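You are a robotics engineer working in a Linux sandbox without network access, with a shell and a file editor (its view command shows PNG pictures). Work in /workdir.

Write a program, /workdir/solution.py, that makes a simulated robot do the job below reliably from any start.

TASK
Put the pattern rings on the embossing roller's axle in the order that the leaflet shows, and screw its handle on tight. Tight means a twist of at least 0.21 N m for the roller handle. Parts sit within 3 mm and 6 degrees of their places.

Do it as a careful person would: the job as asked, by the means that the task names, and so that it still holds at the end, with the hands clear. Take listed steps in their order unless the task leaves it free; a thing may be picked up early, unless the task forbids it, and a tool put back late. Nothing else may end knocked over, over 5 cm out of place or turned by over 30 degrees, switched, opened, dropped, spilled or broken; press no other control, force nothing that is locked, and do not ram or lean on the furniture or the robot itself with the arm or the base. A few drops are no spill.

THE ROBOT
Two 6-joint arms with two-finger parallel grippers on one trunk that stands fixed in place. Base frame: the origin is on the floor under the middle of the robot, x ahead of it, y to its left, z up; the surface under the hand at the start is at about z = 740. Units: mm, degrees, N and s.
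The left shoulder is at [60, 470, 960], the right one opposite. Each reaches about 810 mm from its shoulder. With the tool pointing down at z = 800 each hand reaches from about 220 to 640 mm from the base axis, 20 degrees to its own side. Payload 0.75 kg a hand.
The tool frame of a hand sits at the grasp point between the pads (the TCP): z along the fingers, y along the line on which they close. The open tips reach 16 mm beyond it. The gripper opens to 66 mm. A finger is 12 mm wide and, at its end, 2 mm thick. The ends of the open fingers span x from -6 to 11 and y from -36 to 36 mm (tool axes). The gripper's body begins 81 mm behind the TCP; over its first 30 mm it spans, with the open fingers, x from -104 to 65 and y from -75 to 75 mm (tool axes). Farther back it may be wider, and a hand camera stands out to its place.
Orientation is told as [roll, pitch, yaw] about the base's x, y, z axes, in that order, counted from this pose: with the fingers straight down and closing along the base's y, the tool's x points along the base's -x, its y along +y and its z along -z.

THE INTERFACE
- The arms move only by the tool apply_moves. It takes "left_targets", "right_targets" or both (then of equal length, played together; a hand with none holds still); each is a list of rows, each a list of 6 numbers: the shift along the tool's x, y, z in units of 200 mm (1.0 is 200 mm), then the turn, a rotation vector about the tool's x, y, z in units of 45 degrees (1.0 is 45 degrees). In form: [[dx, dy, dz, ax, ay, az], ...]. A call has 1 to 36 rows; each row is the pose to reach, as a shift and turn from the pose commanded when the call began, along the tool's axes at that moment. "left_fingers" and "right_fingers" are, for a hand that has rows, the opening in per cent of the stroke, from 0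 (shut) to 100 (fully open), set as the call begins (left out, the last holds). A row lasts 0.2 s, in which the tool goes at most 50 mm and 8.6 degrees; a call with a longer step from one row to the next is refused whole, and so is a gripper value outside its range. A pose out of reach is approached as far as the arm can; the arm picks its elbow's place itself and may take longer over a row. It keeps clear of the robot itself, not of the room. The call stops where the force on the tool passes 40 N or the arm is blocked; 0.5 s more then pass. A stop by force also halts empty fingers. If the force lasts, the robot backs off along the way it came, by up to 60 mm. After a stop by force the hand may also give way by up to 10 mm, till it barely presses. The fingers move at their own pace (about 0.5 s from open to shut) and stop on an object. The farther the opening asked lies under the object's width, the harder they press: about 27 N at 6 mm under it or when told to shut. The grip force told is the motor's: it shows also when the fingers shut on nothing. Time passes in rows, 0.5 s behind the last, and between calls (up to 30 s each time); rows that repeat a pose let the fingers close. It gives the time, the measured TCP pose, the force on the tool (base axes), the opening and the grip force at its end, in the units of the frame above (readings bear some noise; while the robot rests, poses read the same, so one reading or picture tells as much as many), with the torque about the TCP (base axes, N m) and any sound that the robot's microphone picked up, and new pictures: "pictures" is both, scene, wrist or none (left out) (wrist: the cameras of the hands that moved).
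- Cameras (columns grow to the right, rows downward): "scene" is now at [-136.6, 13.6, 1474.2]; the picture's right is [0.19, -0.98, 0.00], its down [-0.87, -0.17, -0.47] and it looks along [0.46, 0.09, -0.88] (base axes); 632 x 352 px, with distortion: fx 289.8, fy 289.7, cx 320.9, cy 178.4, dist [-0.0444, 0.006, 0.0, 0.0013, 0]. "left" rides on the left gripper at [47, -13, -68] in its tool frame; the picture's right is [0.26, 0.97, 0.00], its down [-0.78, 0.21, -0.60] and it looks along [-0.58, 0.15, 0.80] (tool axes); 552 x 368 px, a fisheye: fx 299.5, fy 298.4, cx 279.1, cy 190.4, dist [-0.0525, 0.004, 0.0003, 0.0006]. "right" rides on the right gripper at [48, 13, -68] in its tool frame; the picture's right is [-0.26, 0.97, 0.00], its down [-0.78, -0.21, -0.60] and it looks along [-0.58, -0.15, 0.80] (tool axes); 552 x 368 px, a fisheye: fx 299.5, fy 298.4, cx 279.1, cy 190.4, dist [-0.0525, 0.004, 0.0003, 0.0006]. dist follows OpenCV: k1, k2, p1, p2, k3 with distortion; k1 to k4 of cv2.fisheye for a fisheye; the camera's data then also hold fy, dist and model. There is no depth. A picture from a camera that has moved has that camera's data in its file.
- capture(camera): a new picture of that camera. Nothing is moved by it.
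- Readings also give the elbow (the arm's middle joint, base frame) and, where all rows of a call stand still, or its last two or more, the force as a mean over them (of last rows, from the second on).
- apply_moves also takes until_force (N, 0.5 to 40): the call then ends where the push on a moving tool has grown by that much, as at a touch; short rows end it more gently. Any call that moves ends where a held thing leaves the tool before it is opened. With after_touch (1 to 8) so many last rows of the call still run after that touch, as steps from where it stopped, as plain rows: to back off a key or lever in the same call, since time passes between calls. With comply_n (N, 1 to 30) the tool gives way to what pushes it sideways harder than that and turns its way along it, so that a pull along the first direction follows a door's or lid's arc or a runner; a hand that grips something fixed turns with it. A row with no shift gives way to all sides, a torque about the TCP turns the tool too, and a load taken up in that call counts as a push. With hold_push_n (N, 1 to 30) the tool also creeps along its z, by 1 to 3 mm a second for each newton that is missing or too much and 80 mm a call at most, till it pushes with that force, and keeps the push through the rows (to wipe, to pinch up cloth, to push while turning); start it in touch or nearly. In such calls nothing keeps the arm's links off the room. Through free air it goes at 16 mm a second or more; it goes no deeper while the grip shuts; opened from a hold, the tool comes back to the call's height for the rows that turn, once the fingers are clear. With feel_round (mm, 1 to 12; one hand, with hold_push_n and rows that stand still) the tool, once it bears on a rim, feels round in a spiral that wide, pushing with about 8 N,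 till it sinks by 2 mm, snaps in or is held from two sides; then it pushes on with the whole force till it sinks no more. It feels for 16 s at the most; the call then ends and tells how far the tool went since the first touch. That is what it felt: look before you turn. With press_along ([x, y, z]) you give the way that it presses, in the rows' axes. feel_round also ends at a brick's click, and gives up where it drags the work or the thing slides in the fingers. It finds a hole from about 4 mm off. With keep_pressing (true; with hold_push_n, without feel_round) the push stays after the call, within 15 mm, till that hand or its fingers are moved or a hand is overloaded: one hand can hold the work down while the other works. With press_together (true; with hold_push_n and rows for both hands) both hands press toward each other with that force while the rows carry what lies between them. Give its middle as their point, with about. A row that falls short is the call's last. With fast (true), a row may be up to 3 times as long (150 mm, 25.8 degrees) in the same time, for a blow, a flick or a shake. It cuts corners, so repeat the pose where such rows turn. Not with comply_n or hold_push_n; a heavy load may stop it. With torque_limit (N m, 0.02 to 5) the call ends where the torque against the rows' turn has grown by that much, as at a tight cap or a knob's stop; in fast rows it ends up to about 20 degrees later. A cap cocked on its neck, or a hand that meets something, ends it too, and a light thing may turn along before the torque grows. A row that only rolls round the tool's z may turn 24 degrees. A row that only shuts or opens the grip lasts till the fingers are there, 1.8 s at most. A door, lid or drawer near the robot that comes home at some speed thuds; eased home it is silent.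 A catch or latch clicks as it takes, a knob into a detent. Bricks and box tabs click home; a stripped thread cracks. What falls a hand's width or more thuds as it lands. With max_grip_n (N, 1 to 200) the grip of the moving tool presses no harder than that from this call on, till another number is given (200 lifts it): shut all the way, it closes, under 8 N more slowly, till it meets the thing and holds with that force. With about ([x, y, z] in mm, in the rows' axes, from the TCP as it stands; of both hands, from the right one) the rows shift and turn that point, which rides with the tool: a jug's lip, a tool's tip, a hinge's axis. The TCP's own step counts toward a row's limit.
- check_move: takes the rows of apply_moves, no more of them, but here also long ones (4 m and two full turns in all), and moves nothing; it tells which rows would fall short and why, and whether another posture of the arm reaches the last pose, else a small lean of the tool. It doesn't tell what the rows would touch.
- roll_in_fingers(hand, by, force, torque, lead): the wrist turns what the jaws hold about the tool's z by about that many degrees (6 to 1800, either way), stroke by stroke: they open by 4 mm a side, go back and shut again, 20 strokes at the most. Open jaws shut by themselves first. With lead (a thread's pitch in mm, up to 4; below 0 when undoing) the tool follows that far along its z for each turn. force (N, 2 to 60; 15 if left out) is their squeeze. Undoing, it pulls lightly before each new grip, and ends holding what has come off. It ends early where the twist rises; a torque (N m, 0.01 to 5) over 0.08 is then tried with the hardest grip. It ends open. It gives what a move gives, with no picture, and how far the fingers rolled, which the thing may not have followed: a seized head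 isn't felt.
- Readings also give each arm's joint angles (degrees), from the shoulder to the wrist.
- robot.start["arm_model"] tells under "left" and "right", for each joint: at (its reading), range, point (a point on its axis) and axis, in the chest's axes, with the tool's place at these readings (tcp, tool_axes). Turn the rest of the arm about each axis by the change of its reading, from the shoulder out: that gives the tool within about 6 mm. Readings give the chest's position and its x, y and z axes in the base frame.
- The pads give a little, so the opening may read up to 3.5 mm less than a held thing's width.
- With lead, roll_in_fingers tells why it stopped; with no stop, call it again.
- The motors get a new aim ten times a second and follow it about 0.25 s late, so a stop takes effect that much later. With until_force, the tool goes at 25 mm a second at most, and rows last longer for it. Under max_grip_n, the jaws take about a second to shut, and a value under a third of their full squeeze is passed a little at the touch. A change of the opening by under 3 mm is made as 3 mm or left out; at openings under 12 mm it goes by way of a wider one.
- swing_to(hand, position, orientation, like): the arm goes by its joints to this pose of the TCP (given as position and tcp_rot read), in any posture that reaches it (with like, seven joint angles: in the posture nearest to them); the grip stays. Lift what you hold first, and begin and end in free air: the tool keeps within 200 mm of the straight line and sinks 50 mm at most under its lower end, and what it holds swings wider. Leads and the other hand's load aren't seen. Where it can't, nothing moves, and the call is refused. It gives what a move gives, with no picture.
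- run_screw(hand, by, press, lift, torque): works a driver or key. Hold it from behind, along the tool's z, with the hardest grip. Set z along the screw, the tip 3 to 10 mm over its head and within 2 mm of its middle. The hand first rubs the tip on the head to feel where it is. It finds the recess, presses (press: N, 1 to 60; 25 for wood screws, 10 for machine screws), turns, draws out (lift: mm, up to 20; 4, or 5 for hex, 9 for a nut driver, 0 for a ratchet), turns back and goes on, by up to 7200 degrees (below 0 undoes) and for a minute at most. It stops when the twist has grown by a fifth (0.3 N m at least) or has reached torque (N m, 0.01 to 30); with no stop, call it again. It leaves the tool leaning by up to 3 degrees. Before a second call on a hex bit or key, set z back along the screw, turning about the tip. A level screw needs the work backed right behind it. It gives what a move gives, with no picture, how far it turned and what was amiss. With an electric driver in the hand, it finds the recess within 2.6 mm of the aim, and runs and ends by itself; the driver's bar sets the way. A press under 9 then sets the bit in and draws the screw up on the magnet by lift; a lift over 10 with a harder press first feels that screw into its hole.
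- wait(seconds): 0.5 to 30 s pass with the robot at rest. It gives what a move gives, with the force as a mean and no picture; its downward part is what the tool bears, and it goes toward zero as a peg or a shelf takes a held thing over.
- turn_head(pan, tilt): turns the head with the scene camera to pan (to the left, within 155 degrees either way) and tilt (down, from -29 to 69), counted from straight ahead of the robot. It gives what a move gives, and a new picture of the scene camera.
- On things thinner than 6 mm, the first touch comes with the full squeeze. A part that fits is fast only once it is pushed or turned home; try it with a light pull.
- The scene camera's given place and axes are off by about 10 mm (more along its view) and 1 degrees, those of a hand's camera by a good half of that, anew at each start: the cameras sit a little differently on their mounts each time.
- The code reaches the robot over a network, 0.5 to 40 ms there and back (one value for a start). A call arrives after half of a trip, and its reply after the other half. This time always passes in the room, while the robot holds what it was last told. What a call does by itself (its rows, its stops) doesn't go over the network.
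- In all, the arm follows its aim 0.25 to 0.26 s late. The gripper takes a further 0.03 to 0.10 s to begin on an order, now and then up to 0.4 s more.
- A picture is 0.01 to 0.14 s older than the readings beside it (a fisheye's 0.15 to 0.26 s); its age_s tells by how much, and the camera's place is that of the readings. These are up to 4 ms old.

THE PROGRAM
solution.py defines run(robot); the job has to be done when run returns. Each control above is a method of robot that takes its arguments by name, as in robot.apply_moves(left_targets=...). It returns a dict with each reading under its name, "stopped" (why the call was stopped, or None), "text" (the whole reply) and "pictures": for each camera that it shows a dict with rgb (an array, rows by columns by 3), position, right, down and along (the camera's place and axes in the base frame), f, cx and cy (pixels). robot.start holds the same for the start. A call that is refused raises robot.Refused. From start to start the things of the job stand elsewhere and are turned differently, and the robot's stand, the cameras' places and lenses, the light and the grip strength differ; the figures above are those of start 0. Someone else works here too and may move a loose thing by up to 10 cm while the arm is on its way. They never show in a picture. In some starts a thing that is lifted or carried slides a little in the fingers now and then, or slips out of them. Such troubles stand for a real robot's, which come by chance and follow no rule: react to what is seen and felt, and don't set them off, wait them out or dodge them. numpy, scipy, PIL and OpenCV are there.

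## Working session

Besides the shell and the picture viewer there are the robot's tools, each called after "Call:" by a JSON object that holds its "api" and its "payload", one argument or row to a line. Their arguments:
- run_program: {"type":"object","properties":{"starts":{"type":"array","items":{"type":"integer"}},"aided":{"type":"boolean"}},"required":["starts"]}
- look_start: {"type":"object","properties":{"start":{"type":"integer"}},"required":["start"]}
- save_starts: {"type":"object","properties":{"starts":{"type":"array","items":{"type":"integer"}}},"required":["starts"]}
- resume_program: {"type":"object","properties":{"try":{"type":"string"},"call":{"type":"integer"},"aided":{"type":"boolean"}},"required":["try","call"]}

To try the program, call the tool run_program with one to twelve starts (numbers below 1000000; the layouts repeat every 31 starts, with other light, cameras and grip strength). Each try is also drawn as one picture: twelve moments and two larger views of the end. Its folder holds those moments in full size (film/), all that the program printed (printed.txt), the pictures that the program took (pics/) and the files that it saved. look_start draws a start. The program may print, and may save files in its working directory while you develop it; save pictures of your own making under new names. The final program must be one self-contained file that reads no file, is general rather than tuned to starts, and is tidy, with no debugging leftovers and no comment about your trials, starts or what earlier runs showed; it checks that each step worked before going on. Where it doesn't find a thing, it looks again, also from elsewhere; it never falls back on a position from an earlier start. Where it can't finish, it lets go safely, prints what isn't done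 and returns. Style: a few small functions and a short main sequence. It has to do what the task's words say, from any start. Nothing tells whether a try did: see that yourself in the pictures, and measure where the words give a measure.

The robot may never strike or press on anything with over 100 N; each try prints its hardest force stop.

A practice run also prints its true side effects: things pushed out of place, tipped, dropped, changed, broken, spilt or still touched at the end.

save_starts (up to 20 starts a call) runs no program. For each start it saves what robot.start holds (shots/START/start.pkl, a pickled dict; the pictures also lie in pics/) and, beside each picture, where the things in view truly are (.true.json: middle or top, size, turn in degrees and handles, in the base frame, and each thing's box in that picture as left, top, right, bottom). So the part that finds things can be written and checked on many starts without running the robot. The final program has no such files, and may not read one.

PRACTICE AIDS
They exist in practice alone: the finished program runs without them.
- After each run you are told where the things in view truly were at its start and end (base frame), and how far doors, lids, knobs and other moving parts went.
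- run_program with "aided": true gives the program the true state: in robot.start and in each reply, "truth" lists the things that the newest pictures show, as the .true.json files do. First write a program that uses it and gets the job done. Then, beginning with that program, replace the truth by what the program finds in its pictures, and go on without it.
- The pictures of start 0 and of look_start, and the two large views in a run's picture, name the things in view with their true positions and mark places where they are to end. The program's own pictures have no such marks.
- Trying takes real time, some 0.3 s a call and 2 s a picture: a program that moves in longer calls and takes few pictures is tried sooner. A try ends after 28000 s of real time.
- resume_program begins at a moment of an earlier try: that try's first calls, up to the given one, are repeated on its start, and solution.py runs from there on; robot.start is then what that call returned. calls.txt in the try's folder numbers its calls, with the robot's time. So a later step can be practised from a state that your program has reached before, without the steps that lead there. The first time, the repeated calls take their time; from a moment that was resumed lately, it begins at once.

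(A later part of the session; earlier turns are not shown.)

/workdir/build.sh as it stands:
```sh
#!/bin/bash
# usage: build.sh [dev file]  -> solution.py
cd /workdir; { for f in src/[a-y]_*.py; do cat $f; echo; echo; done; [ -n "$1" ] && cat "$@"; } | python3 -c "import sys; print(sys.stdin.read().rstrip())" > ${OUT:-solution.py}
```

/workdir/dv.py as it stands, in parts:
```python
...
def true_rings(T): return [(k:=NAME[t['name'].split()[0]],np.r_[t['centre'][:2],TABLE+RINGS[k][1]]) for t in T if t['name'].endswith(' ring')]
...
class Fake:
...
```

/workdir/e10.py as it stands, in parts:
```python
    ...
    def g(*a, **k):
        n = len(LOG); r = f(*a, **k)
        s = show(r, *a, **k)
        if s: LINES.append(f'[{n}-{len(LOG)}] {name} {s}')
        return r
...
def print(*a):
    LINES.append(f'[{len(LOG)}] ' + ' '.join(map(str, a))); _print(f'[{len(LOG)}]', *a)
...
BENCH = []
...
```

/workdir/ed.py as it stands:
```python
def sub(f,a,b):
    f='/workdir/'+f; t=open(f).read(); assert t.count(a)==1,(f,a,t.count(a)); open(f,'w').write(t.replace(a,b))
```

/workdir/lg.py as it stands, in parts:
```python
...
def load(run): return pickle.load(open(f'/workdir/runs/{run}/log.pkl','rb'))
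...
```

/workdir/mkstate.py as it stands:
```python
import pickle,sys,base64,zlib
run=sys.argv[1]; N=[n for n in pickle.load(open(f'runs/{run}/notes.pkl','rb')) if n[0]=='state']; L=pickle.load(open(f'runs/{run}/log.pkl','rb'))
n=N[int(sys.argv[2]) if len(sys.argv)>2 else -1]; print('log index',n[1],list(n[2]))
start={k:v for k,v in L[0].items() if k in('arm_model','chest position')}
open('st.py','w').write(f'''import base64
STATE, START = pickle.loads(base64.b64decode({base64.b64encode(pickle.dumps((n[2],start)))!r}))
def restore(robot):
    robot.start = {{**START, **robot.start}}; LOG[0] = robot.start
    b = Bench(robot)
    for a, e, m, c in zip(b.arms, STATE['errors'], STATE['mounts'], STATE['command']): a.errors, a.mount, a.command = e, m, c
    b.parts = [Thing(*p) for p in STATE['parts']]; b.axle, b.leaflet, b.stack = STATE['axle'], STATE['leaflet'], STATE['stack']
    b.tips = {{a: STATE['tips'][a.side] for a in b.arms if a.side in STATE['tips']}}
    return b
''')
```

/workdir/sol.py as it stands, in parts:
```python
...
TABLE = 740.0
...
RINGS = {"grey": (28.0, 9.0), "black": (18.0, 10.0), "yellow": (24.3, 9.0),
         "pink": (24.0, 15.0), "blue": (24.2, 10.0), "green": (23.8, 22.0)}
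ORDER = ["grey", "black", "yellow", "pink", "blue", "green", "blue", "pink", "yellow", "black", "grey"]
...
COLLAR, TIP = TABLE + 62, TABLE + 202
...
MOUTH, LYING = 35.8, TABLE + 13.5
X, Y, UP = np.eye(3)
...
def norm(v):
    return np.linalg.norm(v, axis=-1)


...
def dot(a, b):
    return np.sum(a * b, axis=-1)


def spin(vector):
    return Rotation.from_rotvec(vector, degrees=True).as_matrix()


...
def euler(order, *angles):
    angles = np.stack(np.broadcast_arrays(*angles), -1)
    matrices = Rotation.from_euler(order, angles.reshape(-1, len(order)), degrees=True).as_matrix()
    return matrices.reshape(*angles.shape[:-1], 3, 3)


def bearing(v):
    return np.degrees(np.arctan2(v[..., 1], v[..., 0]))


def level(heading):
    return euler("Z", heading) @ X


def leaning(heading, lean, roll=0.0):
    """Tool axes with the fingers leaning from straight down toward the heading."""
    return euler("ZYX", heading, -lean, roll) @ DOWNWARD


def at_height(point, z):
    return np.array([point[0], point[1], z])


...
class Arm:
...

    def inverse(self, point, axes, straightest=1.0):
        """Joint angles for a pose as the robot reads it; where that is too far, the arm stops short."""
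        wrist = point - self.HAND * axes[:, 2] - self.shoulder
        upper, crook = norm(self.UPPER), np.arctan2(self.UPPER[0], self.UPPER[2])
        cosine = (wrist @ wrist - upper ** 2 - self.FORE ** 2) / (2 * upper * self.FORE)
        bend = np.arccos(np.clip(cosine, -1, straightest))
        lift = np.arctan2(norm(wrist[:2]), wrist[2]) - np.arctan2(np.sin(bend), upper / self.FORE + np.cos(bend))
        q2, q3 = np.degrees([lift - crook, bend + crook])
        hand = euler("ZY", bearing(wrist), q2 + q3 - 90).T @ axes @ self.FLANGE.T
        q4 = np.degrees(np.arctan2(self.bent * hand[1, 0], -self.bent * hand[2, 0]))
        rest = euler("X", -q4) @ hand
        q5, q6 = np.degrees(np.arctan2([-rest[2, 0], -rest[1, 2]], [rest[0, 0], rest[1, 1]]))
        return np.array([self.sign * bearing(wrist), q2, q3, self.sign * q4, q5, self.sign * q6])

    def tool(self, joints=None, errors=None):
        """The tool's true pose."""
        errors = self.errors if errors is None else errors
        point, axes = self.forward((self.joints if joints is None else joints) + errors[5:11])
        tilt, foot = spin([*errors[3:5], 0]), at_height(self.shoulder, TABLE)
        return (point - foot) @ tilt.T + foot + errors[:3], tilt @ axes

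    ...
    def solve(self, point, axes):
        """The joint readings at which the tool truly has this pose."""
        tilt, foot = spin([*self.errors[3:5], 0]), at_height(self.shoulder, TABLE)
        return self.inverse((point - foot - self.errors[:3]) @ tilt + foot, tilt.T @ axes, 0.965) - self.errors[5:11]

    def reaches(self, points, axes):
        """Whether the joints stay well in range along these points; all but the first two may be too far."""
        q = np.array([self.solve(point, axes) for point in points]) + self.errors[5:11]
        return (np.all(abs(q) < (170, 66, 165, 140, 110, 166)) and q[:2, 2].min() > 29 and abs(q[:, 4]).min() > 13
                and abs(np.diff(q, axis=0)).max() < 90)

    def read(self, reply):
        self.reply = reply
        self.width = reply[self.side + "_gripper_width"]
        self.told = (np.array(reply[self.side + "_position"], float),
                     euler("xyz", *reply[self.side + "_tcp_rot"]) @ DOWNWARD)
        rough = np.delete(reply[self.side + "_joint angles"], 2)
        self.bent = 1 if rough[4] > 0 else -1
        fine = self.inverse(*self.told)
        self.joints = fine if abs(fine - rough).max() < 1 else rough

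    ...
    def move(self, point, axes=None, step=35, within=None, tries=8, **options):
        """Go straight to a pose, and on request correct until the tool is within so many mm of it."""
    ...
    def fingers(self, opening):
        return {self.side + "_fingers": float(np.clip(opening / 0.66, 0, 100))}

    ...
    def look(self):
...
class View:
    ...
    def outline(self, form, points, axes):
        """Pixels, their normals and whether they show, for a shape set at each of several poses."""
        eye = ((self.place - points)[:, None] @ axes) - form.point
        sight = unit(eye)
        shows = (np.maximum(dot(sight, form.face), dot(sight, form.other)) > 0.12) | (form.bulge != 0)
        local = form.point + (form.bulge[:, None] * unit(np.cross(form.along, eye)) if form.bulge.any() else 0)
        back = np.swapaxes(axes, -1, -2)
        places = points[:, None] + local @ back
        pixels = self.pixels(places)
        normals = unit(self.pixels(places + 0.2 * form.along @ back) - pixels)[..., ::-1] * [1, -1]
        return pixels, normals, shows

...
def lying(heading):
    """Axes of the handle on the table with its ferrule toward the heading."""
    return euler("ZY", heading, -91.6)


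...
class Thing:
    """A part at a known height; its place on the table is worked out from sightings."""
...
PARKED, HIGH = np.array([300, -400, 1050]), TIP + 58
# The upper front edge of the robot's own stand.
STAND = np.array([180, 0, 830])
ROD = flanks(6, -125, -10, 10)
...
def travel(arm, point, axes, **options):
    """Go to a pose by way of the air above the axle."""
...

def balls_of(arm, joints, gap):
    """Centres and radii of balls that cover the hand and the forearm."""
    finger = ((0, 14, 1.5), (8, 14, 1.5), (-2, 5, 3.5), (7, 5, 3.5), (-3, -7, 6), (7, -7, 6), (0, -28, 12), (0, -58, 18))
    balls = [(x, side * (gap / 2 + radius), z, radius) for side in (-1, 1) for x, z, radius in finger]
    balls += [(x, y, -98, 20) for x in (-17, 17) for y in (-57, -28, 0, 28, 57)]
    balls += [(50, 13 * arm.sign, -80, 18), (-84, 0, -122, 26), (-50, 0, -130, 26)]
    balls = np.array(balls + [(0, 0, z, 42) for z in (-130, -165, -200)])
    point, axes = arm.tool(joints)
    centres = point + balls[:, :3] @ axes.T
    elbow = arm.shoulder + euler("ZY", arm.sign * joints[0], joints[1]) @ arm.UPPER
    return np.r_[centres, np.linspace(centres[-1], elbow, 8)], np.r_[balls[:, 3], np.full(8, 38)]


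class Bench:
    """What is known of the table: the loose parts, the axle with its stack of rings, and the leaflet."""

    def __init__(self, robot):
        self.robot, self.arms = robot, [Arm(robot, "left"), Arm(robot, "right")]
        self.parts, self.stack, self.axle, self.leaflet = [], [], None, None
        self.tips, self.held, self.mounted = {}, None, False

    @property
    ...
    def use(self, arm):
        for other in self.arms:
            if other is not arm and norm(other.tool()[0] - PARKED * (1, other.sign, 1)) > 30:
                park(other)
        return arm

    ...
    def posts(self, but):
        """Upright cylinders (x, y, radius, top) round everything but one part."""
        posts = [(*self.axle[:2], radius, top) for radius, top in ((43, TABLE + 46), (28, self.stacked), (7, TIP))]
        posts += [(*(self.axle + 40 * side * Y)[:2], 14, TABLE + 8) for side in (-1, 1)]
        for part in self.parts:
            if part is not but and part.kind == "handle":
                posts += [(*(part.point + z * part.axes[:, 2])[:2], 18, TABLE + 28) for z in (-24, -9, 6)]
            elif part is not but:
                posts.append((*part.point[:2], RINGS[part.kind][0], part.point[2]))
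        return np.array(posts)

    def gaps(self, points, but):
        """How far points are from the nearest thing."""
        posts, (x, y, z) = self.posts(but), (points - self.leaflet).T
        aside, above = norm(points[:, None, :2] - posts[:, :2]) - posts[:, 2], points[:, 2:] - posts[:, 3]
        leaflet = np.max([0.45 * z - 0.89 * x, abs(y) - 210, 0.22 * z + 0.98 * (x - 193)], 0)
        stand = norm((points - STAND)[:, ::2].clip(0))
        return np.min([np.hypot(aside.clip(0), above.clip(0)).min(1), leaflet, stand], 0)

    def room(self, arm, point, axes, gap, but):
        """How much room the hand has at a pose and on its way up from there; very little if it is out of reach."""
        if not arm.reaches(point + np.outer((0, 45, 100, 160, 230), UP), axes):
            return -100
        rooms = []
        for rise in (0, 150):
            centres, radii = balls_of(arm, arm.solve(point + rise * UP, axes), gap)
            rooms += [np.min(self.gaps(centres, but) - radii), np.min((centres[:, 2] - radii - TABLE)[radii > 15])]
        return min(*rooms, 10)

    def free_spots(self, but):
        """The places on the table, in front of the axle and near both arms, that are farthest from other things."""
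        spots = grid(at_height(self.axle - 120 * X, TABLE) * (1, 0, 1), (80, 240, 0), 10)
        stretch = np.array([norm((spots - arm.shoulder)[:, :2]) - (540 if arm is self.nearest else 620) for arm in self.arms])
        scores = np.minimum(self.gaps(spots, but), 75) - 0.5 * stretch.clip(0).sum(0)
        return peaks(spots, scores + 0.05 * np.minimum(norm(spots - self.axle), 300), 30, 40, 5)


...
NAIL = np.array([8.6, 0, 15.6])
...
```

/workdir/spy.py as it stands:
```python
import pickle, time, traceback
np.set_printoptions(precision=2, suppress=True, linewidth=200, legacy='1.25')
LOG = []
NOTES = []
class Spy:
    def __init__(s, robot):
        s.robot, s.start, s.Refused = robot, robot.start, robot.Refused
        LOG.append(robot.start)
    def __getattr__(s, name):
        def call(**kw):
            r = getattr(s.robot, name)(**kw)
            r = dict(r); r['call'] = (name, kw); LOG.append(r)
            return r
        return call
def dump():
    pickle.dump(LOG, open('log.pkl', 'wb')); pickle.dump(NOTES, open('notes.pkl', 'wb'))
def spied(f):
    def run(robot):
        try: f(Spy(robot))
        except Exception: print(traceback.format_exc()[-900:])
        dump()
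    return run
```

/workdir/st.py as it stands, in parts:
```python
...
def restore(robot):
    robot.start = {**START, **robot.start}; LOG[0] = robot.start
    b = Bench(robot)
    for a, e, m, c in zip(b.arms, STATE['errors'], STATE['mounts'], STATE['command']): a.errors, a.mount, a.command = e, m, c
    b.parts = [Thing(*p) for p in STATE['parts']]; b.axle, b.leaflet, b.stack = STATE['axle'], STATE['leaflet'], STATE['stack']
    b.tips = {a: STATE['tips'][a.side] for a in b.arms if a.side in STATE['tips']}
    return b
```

View /workdir/v/a.png

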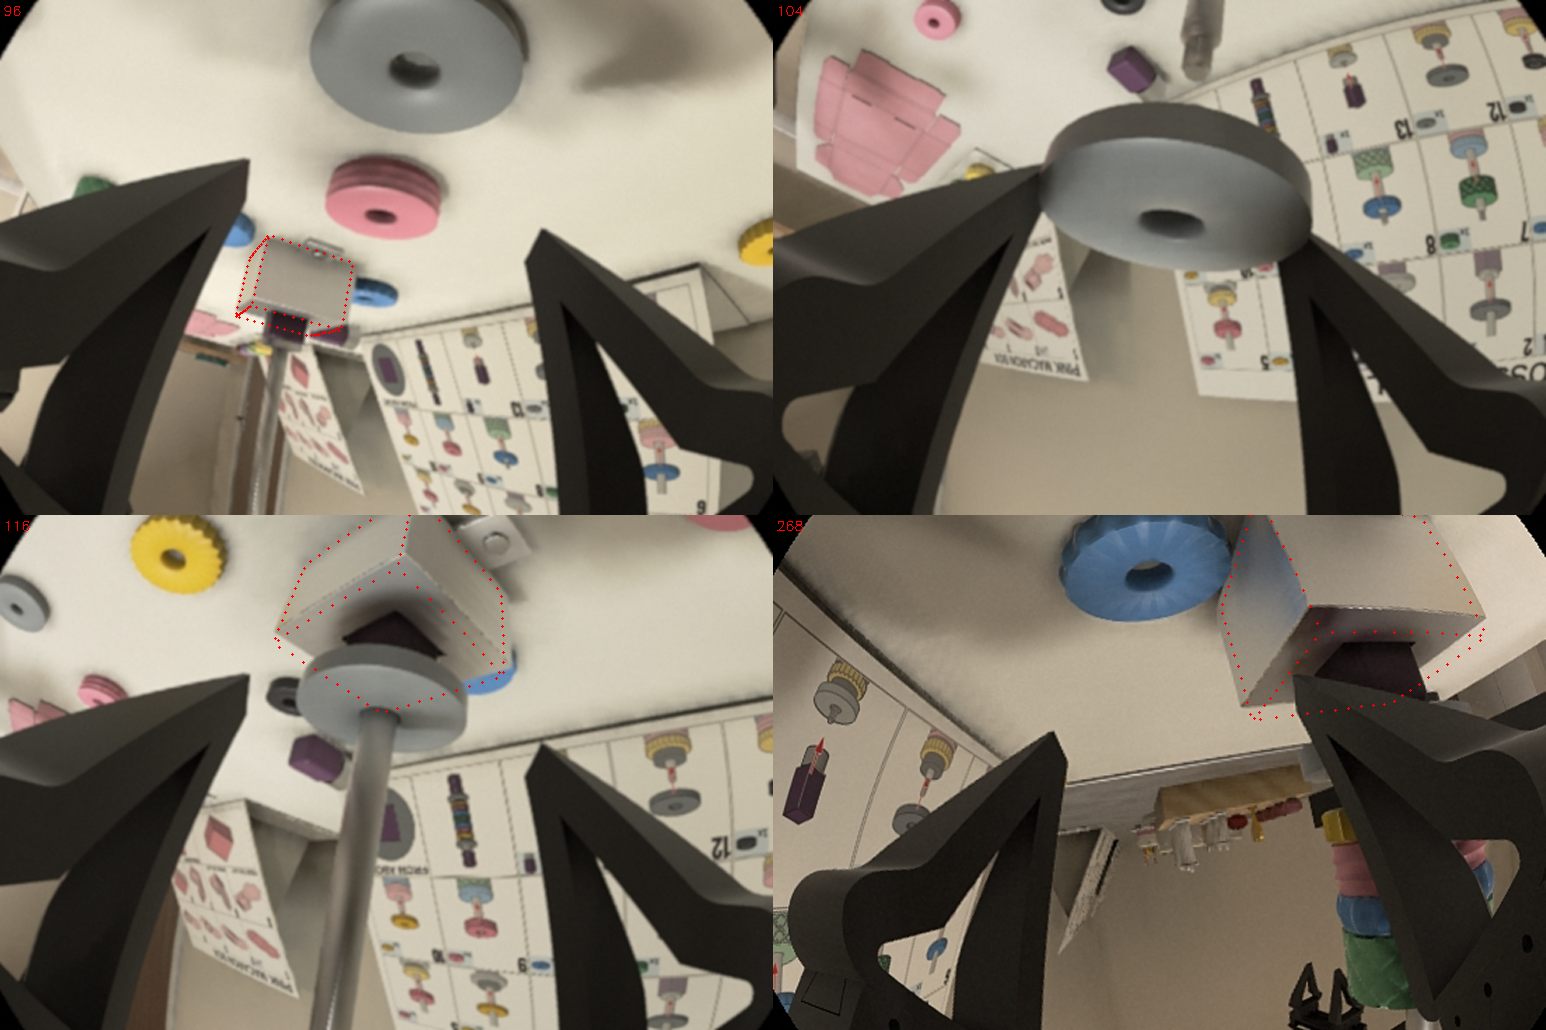

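```bash
cd /workdir && cat data.py && python3 - <<'E'
from ed import sub
sub('src/f_bench.py','''        posts = [(*self.axle[:2], radius, top) for radius, top in ((43, TABLE + 46), (28, self.stacked), (7, TIP))]
        posts += [(*(self.axle + 40 * side * Y)[:2], 14, TABLE + 8) for side in (-1, 1)]
''','''        posts = [(*self.axle[:2], radius, top) for radius, top in ((28, COLLAR + 9), (25, self.stacked), (7, TIP))]
        posts += [(*(self.axle + 40 * side * Y)[:2], 14, TABLE + 8) for side in (-1, 1)]
''')
sub('src/f_bench.py','''        stand = norm((points - STAND)[:, ::2].clip(0))
        return np.min([np.hypot(aside.clip(0), above.clip(0)).min(1), leaflet, stand], 0)
''','''        stand = norm((points - STAND)[:, ::2].clip(0))
        holder = norm((abs(points - at_height(self.axle, TABLE)) - HOLDER).clip(0))
        return np.min([np.hypot(aside.clip(0), above.clip(0)).min(1), leaflet, stand, holder], 0)
''')
sub('src/f_bench.py','''# The upper front edge of the robot's own stand.
STAND = np.array([180, 0, 830])''','''# The upper front edge of the robot's own stand, and a corner of the block that holds the axle, from its foot.
STAND, HOLDER = np.array([180, 0, 830]), np.array([31, 31, 44])''')
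E
OUT=sol.py ./build.sh; cat > fe.py <<'E'
from dv import *
import json,glob
def layout(n):
    start=pickle.load(open(f'shots/{n}/start.pkl','rb')); T=[]
    for f in glob.glob(f'shots/{n}/pics/*.true.json'):
        for t in json.load(open(f))['things']:
            if not any(t['name']==u['name'] and t['centre']==u['centre'] for u in T): T.append(t)
    b=Bench(Fake(start)); b.parts=[Thing(k,p) for k,p in true_rings(T)]; D={t['name']:t for t in T}
    for a in b.arms: a.bent=1
    if 'roller axle' in D: b.axle=at_height(D['roller axle']['centre'],TIP).astype(float)
    if 'roller handle' in D:
        h=D['roller handle']; ax=lying(h['yaw']+180); b.parts.append(Thing('handle',at_height(h['centre']+9*ax[:,2],LYING),ax))
    if b.axle is not None: b.leaflet=at_height(np.array(D['leaflet']['centre'])-[92,0,0],TABLE) if 'leaflet' in D else at_height(b.axle+150*X,TABLE)
    return b
if __name__=='__main__':
    for n in range(31):
        b=layout(n); out=[]
        if b.axle is None: print(n,'no axle',len(b.parts)); continue
        for p in b.parts:
            res=[]
            for k in (0,11 if p.kind=='handle' else max(i for i,c in enumerate(ORDER) if c==p.kind)):
                b.stack=ORDER[:k]; G=list((handle_grips if p.kind=='handle' else ring_grips)(b,p))
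                rooms=[(b.room(g.arm,g.point,g.axes,g.gap,p),g.direct) for g in G]
                res+=[round(max([r for r,d in rooms if d],default=-100)),round(max(r for r,d in rooms))]
            if min(res)<4: out.append(f'{p.kind}{(p.point-b.axle)[:2].astype(int)}{res}')
        print(n,len(b.parts),b.axle[:2].astype(int),*out,flush=True)
E
time python3 fe.py
```

```text
import json,pickle,numpy as np
def truth(s):
    T={}
    for c in ['scene','left','right']:
        for t in json.load(open(f'/workdir/shots/{s}/pics/000_{c}.true.json'))['things']:
            T[(t['name'],tuple(t['centre']))]=t
    return list(T.values())
def start(s): return pickle.load(open(f'/workdir/shots/{s}/start.pkl','rb'))
0 12 [440 -40] handle[ 235 -232][-100, 10, -100, 10]
1 12 [490  10]
2 12 [540  60] yellow[ 72 -27][-18, -18, -20, -20] handle[-154 -236][-100, 10, -100, 10]
3 12 [490  10] yellow[ 80 -29][-6, -6, -6, -6]
4 12 [490 -90] grey[73 11][-13, -12, -13, -13]
5 12 [440  60]
6 12 [440 -40]
7 12 [490 -40] handle[ 32 109][-100, 10, -100, 10]
8 12 [540  10] pink[95 41][-4, -4, -12, -12]
9 12 [490 -40] handle[-25  87][3, 10, -15, 10]
10 12 [440  10]
11 12 [540  10] grey[90 26][-18, -18, -20, -20]
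12 12 [490  10] grey[63  6][-12, -12, -12, -12] handle[ 150 -230][-100, 2, -100, 2]
13 12 [540  60] grey[ 70 -57][-100, -100, -100, -100]
14 12 [540 110] green[ 95 -67][-42, -42, -42, -42] blue[   7 -323][-100, 10, -100, 10] grey[ -55 -218][-100, 10, -100, 10] handle[ 118 -257][-100, 10, -100, 10]
15 12 [440  60] yellow[ 74 -35][1, 1, 1, 1]
16 12 [490 -40] handle[-100   11][10, 10, 3, 10]
17 12 [490 -90] handle[54 55][-100, 6, -100, 6]
18 12 [440  60] grey[ 93 -20][0, 0, 0, 0]
19 12 [540  10] blue[92 26][-100, -100, -100, -100]
20 12 [540  60] green[ 71 -43][-30, -30, -42, -42] handle[ -36 -115][-100, 10, -100, 10]
21 12 [440  10] handle[-55  57][-5, 10, -20, 10]
22 12 [440  60]
23 12 [440  10] black[69  5][-9, -9, -9, -9]
24 12 [440 -40] blue[59 -6][-6, -6, -6, -6]
25 12 [440  10]
26 12 [540 -40] blue[77 24][-100, -100, -100, -100]
27 12 [440 -40] handle[ 93 -13][-100, -2, -100, -19]
28 12 [440  10] black[77 -1][-1, -1, -1, -1]
29 12 [440 -40]
30 12 [490  10] grey[61 17][-6, -6, -6, -6]
real	5m34.304s
user	5m12.546s
sys	0m0.355s
```

```bash
cd /workdir && python3 - <<'E'
from ed import sub
sub('src/a_geom.py','''def spin(vector):''','''def flip(axes):
    return np.swapaxes(axes, -1, -2)


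def spin(vector):''')
sub('src/c_vision.py','back = np.swapaxes(axes, -1, -2)','back = flip(axes)')
s=open('src/b_arm.py').read()
a,b=s.index('    def inverse('),s.index('    def tool(')
s=s[:a]+'''    def inverse(self, point, axes, straightest=1.0):
        """Joint angles for a pose as the robot reads it; where that is too far, the arm stops short."""
        wrist = point - self.HAND * axes[..., 2] - self.shoulder
        upper, crook = norm(self.UPPER), np.arctan2(self.UPPER[0], self.UPPER[2])
        cosine = (dot(wrist, wrist) - upper ** 2 - self.FORE ** 2) / (2 * upper * self.FORE)
        bend, lift = np.arccos(np.clip(cosine, -1, straightest)), np.arctan2(norm(wrist[..., :2]), wrist[..., 2])
        q2, q3 = np.degrees([lift - np.arctan2(np.sin(bend), upper / self.FORE + np.cos(bend)) - crook, bend + crook])
        hand = flip(euler("ZY", bearing(wrist), q2 + q3 - 90)) @ axes @ self.FLANGE.T
        q4 = np.degrees(np.arctan2(self.bent * hand[..., 1, 0], -self.bent * hand[..., 2, 0]))
        rest = euler("X", -q4) @ hand
        q5, q6 = np.degrees(np.arctan2([-rest[..., 2, 0], -rest[..., 1, 2]], [rest[..., 0, 0], rest[..., 1, 1]]))
        return np.stack([self.sign * bearing(wrist), q2, q3, self.sign * q4, q5, self.sign * q6], -1)

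'''+s[b:]
a,b=s.index('    def reaches('),s.index('    def read(')
s=s[:a]+'''    def reaches(self, paths):
        """Whether the joints stay in range along paths of readings; all but the first two poses may be too far."""
        paths = paths + self.errors[5:11]
        return (np.all(abs(paths) < (170, 68.5, 165, 140, 110, 166), (0, -1)) & np.all(paths[:2, ..., 2] > 29, 0)
                & np.all(abs(paths[..., 4]) > 13, 0) & np.all(abs(np.diff(paths, axis=0)) < 90, (0, -1)))

'''+s[b:]
open('src/b_arm.py','w').write(s)
s=open('src/f_bench.py').read()
a,b=s.index('def balls_of('),s.index('class Bench')
s=s[:a]+'''def balls_of(arm, joints, gap):
    """Centres and radii of balls that cover the hand and the forearm."""
    finger = [(0, 14, 1.5), (8, 14, 1.5), (-2, 5, 3.5), (7, 5, 3.5), (-3, -7, 6), (7, -7, 6), (0, -28, 12), (0, -58, 18)]
    balls = [(x, side * (gap / 2 + radius), z, radius) for side in (-1, 1) for x, z, radius in finger]
    balls += [(x, y, -98, 20) for x in (-17, 17) for y in (-57, -28, 0, 28, 57)]
    balls += [(50, 13 * arm.sign, -80, 18), (-84, 0, -122, 26), (-50, 0, -130, 26)]
    balls = np.array(balls + [(0, 0, z, 42) for z in (-130, -165, -200)])
    point, axes = arm.tool(joints)
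    centres = point[..., None, :] + balls[:, :3] @ flip(axes)
    elbow = arm.shoulder + euler("ZY", arm.sign * joints[..., 0], joints[..., 1]) @ arm.UPPER
    forearm = np.linspace(centres[..., -1, :], elbow, 8, axis=-2)
    return np.concatenate([centres, forearm], -2), np.r_[balls[:, 3], np.full(8, 38)]


'''+s[b:]
a,b=s.index('    def gaps('),s.index('    def free_spots(')
s=s[:a]+'''    def gaps(self, points, but):
        """How far points are from the nearest thing."""
        x, y, z = np.moveaxis(points - self.leaflet, -1, 0)
        gaps = [np.max([0.45 * z - 0.89 * x, abs(y) - 210, 0.22 * z + 0.98 * (x - 193)], 0),
                norm((points - STAND)[..., ::2].clip(0)),
                norm((abs(points - at_height(self.axle, TABLE)) - HOLDER).clip(0))]
        for x, y, radius, top in self.posts(but):
            gaps.append(np.hypot((norm(points[..., :2] - (x, y)) - radius).clip(0), (points[..., 2] - top).clip(0)))
        return np.min(gaps, 0)

    def room(self, arm, points, axes, gap, but):
        """How much room the hand has at each pose and on its way up from there; none where it is out of reach."""
        paths = arm.solve(points + np.outer((0, 45, 110, 190, 240), UP)[:, None], axes)
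        rooms, reached = np.zeros(len(points)), arm.reaches(paths)
        if reached.any():
            centres, radii = balls_of(arm, paths[:4, reached], gap)
            table = np.where(radii > 15, centres[..., 2] - TABLE, np.inf)
            rooms[reached] = np.min(np.minimum(self.gaps(centres, but), table) - radii, (0, 2))
        return rooms

'''+s[b:]
open('src/f_bench.py','w').write(s)
E
OUT=sol.py ./build.sh; cat > fe2.py <<'E'
from fe import *
def cands(*axes): return [a.ravel() for a in np.meshgrid(*axes)]
def best(b,p,mode):
    out=(-99,)
    for arm in b.arms:
        if p.kind=='handle':
            turn,skew,lean,off=cands((0,90,180,270),(-20,-10,0,10,20),(0,15,30,40,45,50),(-14,0,14)); along=p.axes[:,2]
            ax=leaning(bearing(along)+turn+skew,lean); end=turn%180>0
            pts=at_height(p.point,TABLE+2.5)-9*end[:,None]*along-ax@(NAIL-4*X)+(off*~end)[:,None]*ax[...,1]
            r=b.room(arm,pts,ax,66,p)
            if mode==0: r=np.where(off==0,b.room(arm,pts,ax,40,p)*~end,0)*(skew==0)
            k=r.argmax(); out=max(out,(round(r[k]),arm.side[0],turn[k],skew[k],lean[k],off[k])); continue
        R,H=RINGS[p.kind]
        turn,lean,side=cands(np.arange(-120,121,5),(0,10,20,30,35,40,45,50,55),(-1,1) if mode else (0,))
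        ax=leaning(bearing(p.point-arm.shoulder)+turn,lean)
        pts=at_height(p.point,TABLE+(H-4.5 if mode else H/5))-ax@NAIL+34*side[:,None]*ax[...,1]
        r=b.room(arm,pts,ax,66 if mode else min(2*R+12,66),p); k=(np.minimum(r,12)-lean/1000).argmax(); out=max(out,(round(r[k]),arm.side[0],turn[k],lean[k],side[k]))
    return out
for n in range(31):
    b=layout(n)
    for p in b.parts:
        last=11 if p.kind=='handle' else max(i for i,c in enumerate(ORDER) if c==p.kind); b.stack=ORDER[:last]
        if norm(p.point-b.axle*[1,1,0]-750*UP)>130 and p.point[0]<600: continue
        r=best(b,p,0)
        if r[0]<5:
            w=best(b,p,1); b.stack=[]; print(n,b.axle[:2].astype(int),p.kind,(p.point-b.axle)[:2].astype(int),'plain',r[0],best(b,p,0)[0],'wall',w,best(b,p,1),flush=True)
E
time python3 fe2.py
```

```text
0 [440 -40] handle [ 235 -232] plain 0 0 wall (32, 'r', 270, -20, 30, -14) (32, 'r', 270, -20, 30, -14)
2 [540  60] yellow [ 72 -27] plain 0 0 wall (0, 'r', -120, 0, -1) (0, 'r', -120, 0, -1)
3 [490  10] yellow [ 80 -29] plain 0 0 wall (13, 'r', 10, 30, -1) (13, 'r', 0, 30, -1)
4 [490 -90] grey [73 11] plain 0 0 wall (9, 'r', 45, 40, -1) (9, 'r', 45, 40, -1)
9 [490 -40] handle [-25  87] plain 4 14 wall (24, 'l', 270, -20, 30, -14) (24, 'l', 270, -20, 30, -14)
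11 [540  10] grey [90 26] plain 0 0 wall (9, 'l', -5, 45, 1) (9, 'l', -5, 45, 1)
12 [490  10] grey [63  6] plain 0 0 wall (3, 'l', -35, 50, 1) (3, 'l', -35, 50, 1)
12 [490  10] handle [ 150 -230] plain 3 3 wall (21, 'r', 270, -20, 40, -14) (21, 'r', 270, -20, 40, -14)
13 [540  60] grey [ 70 -57] plain 3 3 wall (13, 'r', -20, 45, -1) (14, 'r', -20, 45, -1)
14 [540 110] green [ 95 -67] plain 0 0 wall (0, 'r', -120, 0, -1) (1, 'l', 10, 45, -1)
15 [440  60] yellow [ 74 -35] plain 4 4 wall (15, 'r', 5, 30, -1) (13, 'r', -5, 30, -1)
19 [540  10] blue [92 26] plain 0 0 wall (10, 'l', -5, 45, 1) (10, 'l', -5, 45, 1)
20 [540  60] green [ 71 -43] plain 0 0 wall (12, 'r', 0, 50, -1) (12, 'r', 0, 50, -1)
23 [440  10] black [69  5] plain 0 0 wall (5, 'l', -20, 40, 1) (5, 'l', -20, 40, 1)
24 [440 -40] blue [59 -6] plain 0 0 wall (8, 'r', 55, 40, -1) (10, 'r', -40, 0, -1)
26 [540 -40] blue [77 24] plain 0 0 wall (0, 'r', -120, 0, -1) (0, 'r', -120, 0, -1)
27 [440 -40] handle [ 93 -13] plain 0 0 wall (8, 'r', 0, 20, 30, -14) (11, 'r', 0, 20, 30, -14)
28 [440  10] black [77 -1] plain 4 4 wall (15, 'l', -35, 35, 1) (15, 'r', 30, 35, -1)
30 [490  10] grey [61 17] plain 0 0 wall (3, 'l', -35, 40, 1) (3, 'l', -35, 40, 1)
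real	0m13.907s
user	0m12.026s
sys	0m0.633s
```

```bash
cd /workdir && python3 - <<'E'
from ed import sub
sub('src/f_bench.py','''        posts = [(*self.axle[:2], radius, top) for radius, top in ((28, COLLAR + 9), (25, self.stacked), (7, TIP))]
''','''        radius = 28 if self.stack else 17
        posts = [(*self.axle[:2], radius, self.stacked), (*self.axle[:2], 7, TIP)]
''')
E
OUT=sol.py ./build.sh; cat > fe3.py <<'E'
from fe import *
def cands(*axes): return [a.ravel() for a in np.meshgrid(*axes)]
def best(b,p,mode):
    res=[]
    for arm in b.arms:
        R,H=RINGS[p.kind]
        if mode==1:
            turn,lean,side=cands(np.arange(-60,61,2.5),np.arange(30,61,2.5),(-1,1)); roll=side*0
        else: turn,lean,roll=cands(np.arange(-60,61,5),np.arange(30,61,2.5),np.arange(-180,180,30)); side=roll*0
        ax=leaning(bearing(p.point-arm.shoulder)+turn,lean)@euler('Z',roll)
        nail=NAIL if mode==1 else np.array([3.6,0,15.6])
        pts=at_height(p.point,TABLE+H-(4.5 if mode==1 else 1))-ax@nail+34*side[:,None]*ax[...,1]
        if mode==3: pts=pts-14*level(bearing(p.point-arm.shoulder))+2*UP
        r=b.room(arm,pts,ax,66 if mode==1 else 0,p); k=(np.minimum(r,12)-lean/1000).argmax(); res.append((round(r[k]),arm.side[0],turn[k],lean[k],side[k] or roll[k]))
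    return [r for r in res if r[0]>0]
for n in (2,14,26,12,30,23):
    b=layout(n)
    for p in b.parts:
        d=p.point-b.axle
        if p.kind!='handle' and d[0]>55 and abs(d[1])<70: print(n,p.kind,d[:2],*[f'\n   {m} {best(b,p,m)}' for m in (1,2,3)],flush=True)
E
time python3 fe3.py
```

```text
2 yellow [ 72. -27.] 
   1 [] 
   2 [] 
   3 [(3, 'l', -35, 47.5, -90), (12, 'r', 0, 45.0, 150)]
14 green [ 95. -67.] 
   1 [(2, 'l', 10.0, 45.0, -1)] 
   2 [] 
   3 [(8, 'l', -30, 42.5, -90)]
26 blue [77. 24.] 
   1 [] 
   2 [] 
   3 [(14, 'l', -10, 42.5, -150), (5, 'r', 30, 52.5, 90)]
12 grey [63.  6.] 
   1 [(4, 'l', -35.0, 47.5, 1)] 
   2 [(13, 'l', -40, 30.0, 90), (13, 'r', 30, 45.0, 90)] 
   3 [(13, 'l', -50, 35.0, -90), (11, 'r', 40, 40.0, 90)]
30 grey [61. 17.] 
   1 [(3, 'l', -35.0, 42.5, 1)] 
   2 [(13, 'l', -45, 30.0, -150), (6, 'r', 30, 52.5, 60)] 
   3 [(13, 'l', -55, 35.0, -120), (6, 'r', 40, 45.0, 90)]
23 black [69.  5.] 
   1 [(9, 'l', -10.0, 30.0, 1), (7, 'r', 12.5, 32.5, -1)] 
   2 [(22, 'l', -60, 30.0, 60), (15, 'r', 30, 30.0, -90)] 
   3 [(14, 'l', -60, 30.0, -180), (12, 'r', 40, 30.0, -90)]
real	0m10.821s
user	0m8.636s
sys	0m0.717s
```

```bash
cd /workdir && python3 mkstate.py 024_start24 0 && sed -n 31,34p runs/024_start24/calls.txt && cat > e18.py <<'E'
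def near(arm, p):
    t = min([t for t in arm.reply['truth'] if 'ring' in t['name'] or 'handle' in t['name']], key=lambda t: norm(t['centre'] - p)); return t['centre'], t['tilt']
@spied
def run(robot):
    b = restore(robot); BENCH.append(b)
    P = lambda x, y: min(b.parts, key=lambda p: norm(p.point[:2] - (x, y)))
    for (x, y), side, lean, roll, way in (((591, 224), 0, 45, 90, (0, 60)), ((433, 95), 0, 45, 0, (0, 60)), ((365, -300), 1, 50, 150, (50, 0)), ((545, -208), 1, 40, -90, (0, -60))):
        part, arm = P(x, y), b.use(b.arms[side]); h = bearing(part.point - arm.shoulder)
        axes = leaning(h, lean) @ euler('Z', roll); top = part.point + (13 * UP if part.kind == 'handle' else -14 * level(h))
        corner = min([np.array([x, y, 15.6]) for x in (-1.3, 8.6) for y in (-2, 2)], key=lambda c: (axes @ c)[2])
        point = top - axes @ corner
        travel(arm, point + 45 * UP, axes, **arm.fingers(0)); arm.look(); before = near(arm, part.point)
        arm.move(point + 5 * UP, axes, within=2); arm.move(point - 8 * UP, axes, step=5); z = (arm.tool()[0] - point, arm.reply[arm.side + '_wrist_force'])
        arm.move(point - 8 * UP + (*way, 0), axes, step=8); z2 = arm.tool()[0] - point
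        arm.move(point + 45 * UP + (*way, 0), axes); arm.look()
        print(part.kind, roll, before, near(arm, part.point + (*way, 0)), way, z, z2)
E
./build.sh spy.py e10.py st.py e18.py && python3 -c "import solution"
```

```text
log index 32 ['errors', 'mounts', 'command', 'parts', 'axle', 'leaflet', 'tips', 'stack']
31 72.2 s apply_moves
32 72.9 s apply_moves
33 102.9 s check_move
34 105.5 s apply_moves
```

Call:
{"api": "resume_program", "payload": {
  "try": "024_start24",
  "call": 32,
  "aided": true
}}

```text
start 24: the program ran to its end; ended at 90 s after 8 calls; force stops 0; side effects: none; picture: runs/025_start24/film.png
truly, at the start (base frame, mm): guide ring middle [326.0, 142.0, 744.0], turned -78.0 degrees; spacer ring middle [251.0, 137.0, 745.0], turned 72.0 degrees; fluted ring middle [591.0, 224.0, 744.0], turned 86.0 degrees; ribbed ring middle [365.0, -300.0, 747.0], turned 38.0 degrees; beaded ring middle [499.0, -46.0, 745.0], turned -104.0 degrees; quilted ring middle [295.0, -27.0, 751.0], turned 157.0 degrees; beaded ring middle [374.0, -4.0, 745.0], turned 20.0 degrees; ribbed ring middle [433.0, 95.0, 747.0], turned -103.0 degrees; fluted ring middle [359.0, -105.0, 744.0], turned 99.0 degrees; spacer ring middle [475.0, -160.0, 745.0], turned 35.0 degrees; guide ring middle [269.0, -227.0, 744.0], turned 129.0 degrees; roller handle middle [545.0, -208.0, 754.0], turned 175.0 degrees; roller axle middle [440.0, -40.0, 845.0], turned -90.0 degrees; pink macaron box inner wall middle [362.0, -438.0, 741.0], turned to 0.0 degrees (shut 90.0, open 0.0); pink macaron box wall top middle [362.0, -465.0, 741.0], turned to -0.0 degrees (shut 90.0, open 0.0); pink macaron box front wall middle [362.0, -493.0, 741.0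], turned to -0.0 degrees (shut 90.0, open 0.0)
truly, at the end (base frame, mm): guide ring middle [326.0, 142.0, 744.0], turned -78.0 degrees; spacer ring middle [251.0, 137.0, 745.0], turned 72.0 degrees; fluted ring middle [515.0, 199.0, 744.0], turned 87.0 degrees; ribbed ring middle [365.0, -300.0, 747.0], turned 38.0 degrees; beaded ring middle [499.0, -46.0, 745.0], turned -104.0 degrees; quilted ring middle [295.0, -27.0, 751.0], turned 157.0 degrees; beaded ring middle [374.0, -4.0, 745.0], turned 20.0 degrees; ribbed ring middle [433.0, 95.0, 747.0], turned -103.0 degrees; fluted ring middle [359.0, -105.0, 744.0], turned 99.0 degrees; spacer ring middle [475.0, -160.0, 745.0], turned 35.0 degrees; guide ring middle [269.0, -227.0, 744.0], turned 129.0 degrees; roller handle middle [545.0, -208.0, 754.0], turned 175.0 degrees; long pillar middle [448.0, 410.0, 802.0], turned -90.0 degrees; short pillar middle [396.0, 410.0, 796.0], turned -90.0 degrees; long pillar middle [448.0, 460.0, 802.0], turned -90.0 degrees; short pillar middle [396.0, 460.0, 796.0], turned -90.0 degrees
truly, parts that move: pink macaron box inner wall turns from 90 (shut) to 0 (open) degrees: 0 at the start, 0 to 0 on the way, 0 at the end; pink macaron box wall top turns from 90 (shut) to 0 (open) degrees: -0 at the start, -0 to -0 on the way, -0 at the end; pink macaron box front wall turns from 90 (shut) to 0 (open) degrees: -0 at the start, -0 to -0 on the way, -0 at the end; pink macaron box right front ear turns from 90 (shut) to 0 (open) degrees: -0 at the start, -0 to -0 on the way, -0 at the end
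[8] 
  File "solution.py", line 1224, in run
    arm.move(point - 8 * UP + (*way, 0), axes, step=8); z2 = arm.tool()[0] - point
    ~~~~~~~~^^^^^^^^^^^^^^^^^^^^^^^^^^^^^^^^^^^^^^^^^^
  File "solution.py", line 224, in move
    stopped = self.follow(self.line(point, axes, step), **options)
  File "solution.py", line 203, in follow
    stopped = self.send(commands[1:] + commands[-1:], **options)
  File "solution.py", line 182, in send
    self.read(self.robot.apply_moves(**self.rows(batch), **options))
              ~~~~~~~~~~~~~~~~~~~~~~^^^^^^^^^^^^^^^^^^^^^^^^^^^^^^^
  File "solution.py", line 1148, in call
    r = getattr(s.robot, name)(**kw)
           ~~~~~~~~~~~~^^
Refused: row 2 steps farther than a row can; nothing moved
```

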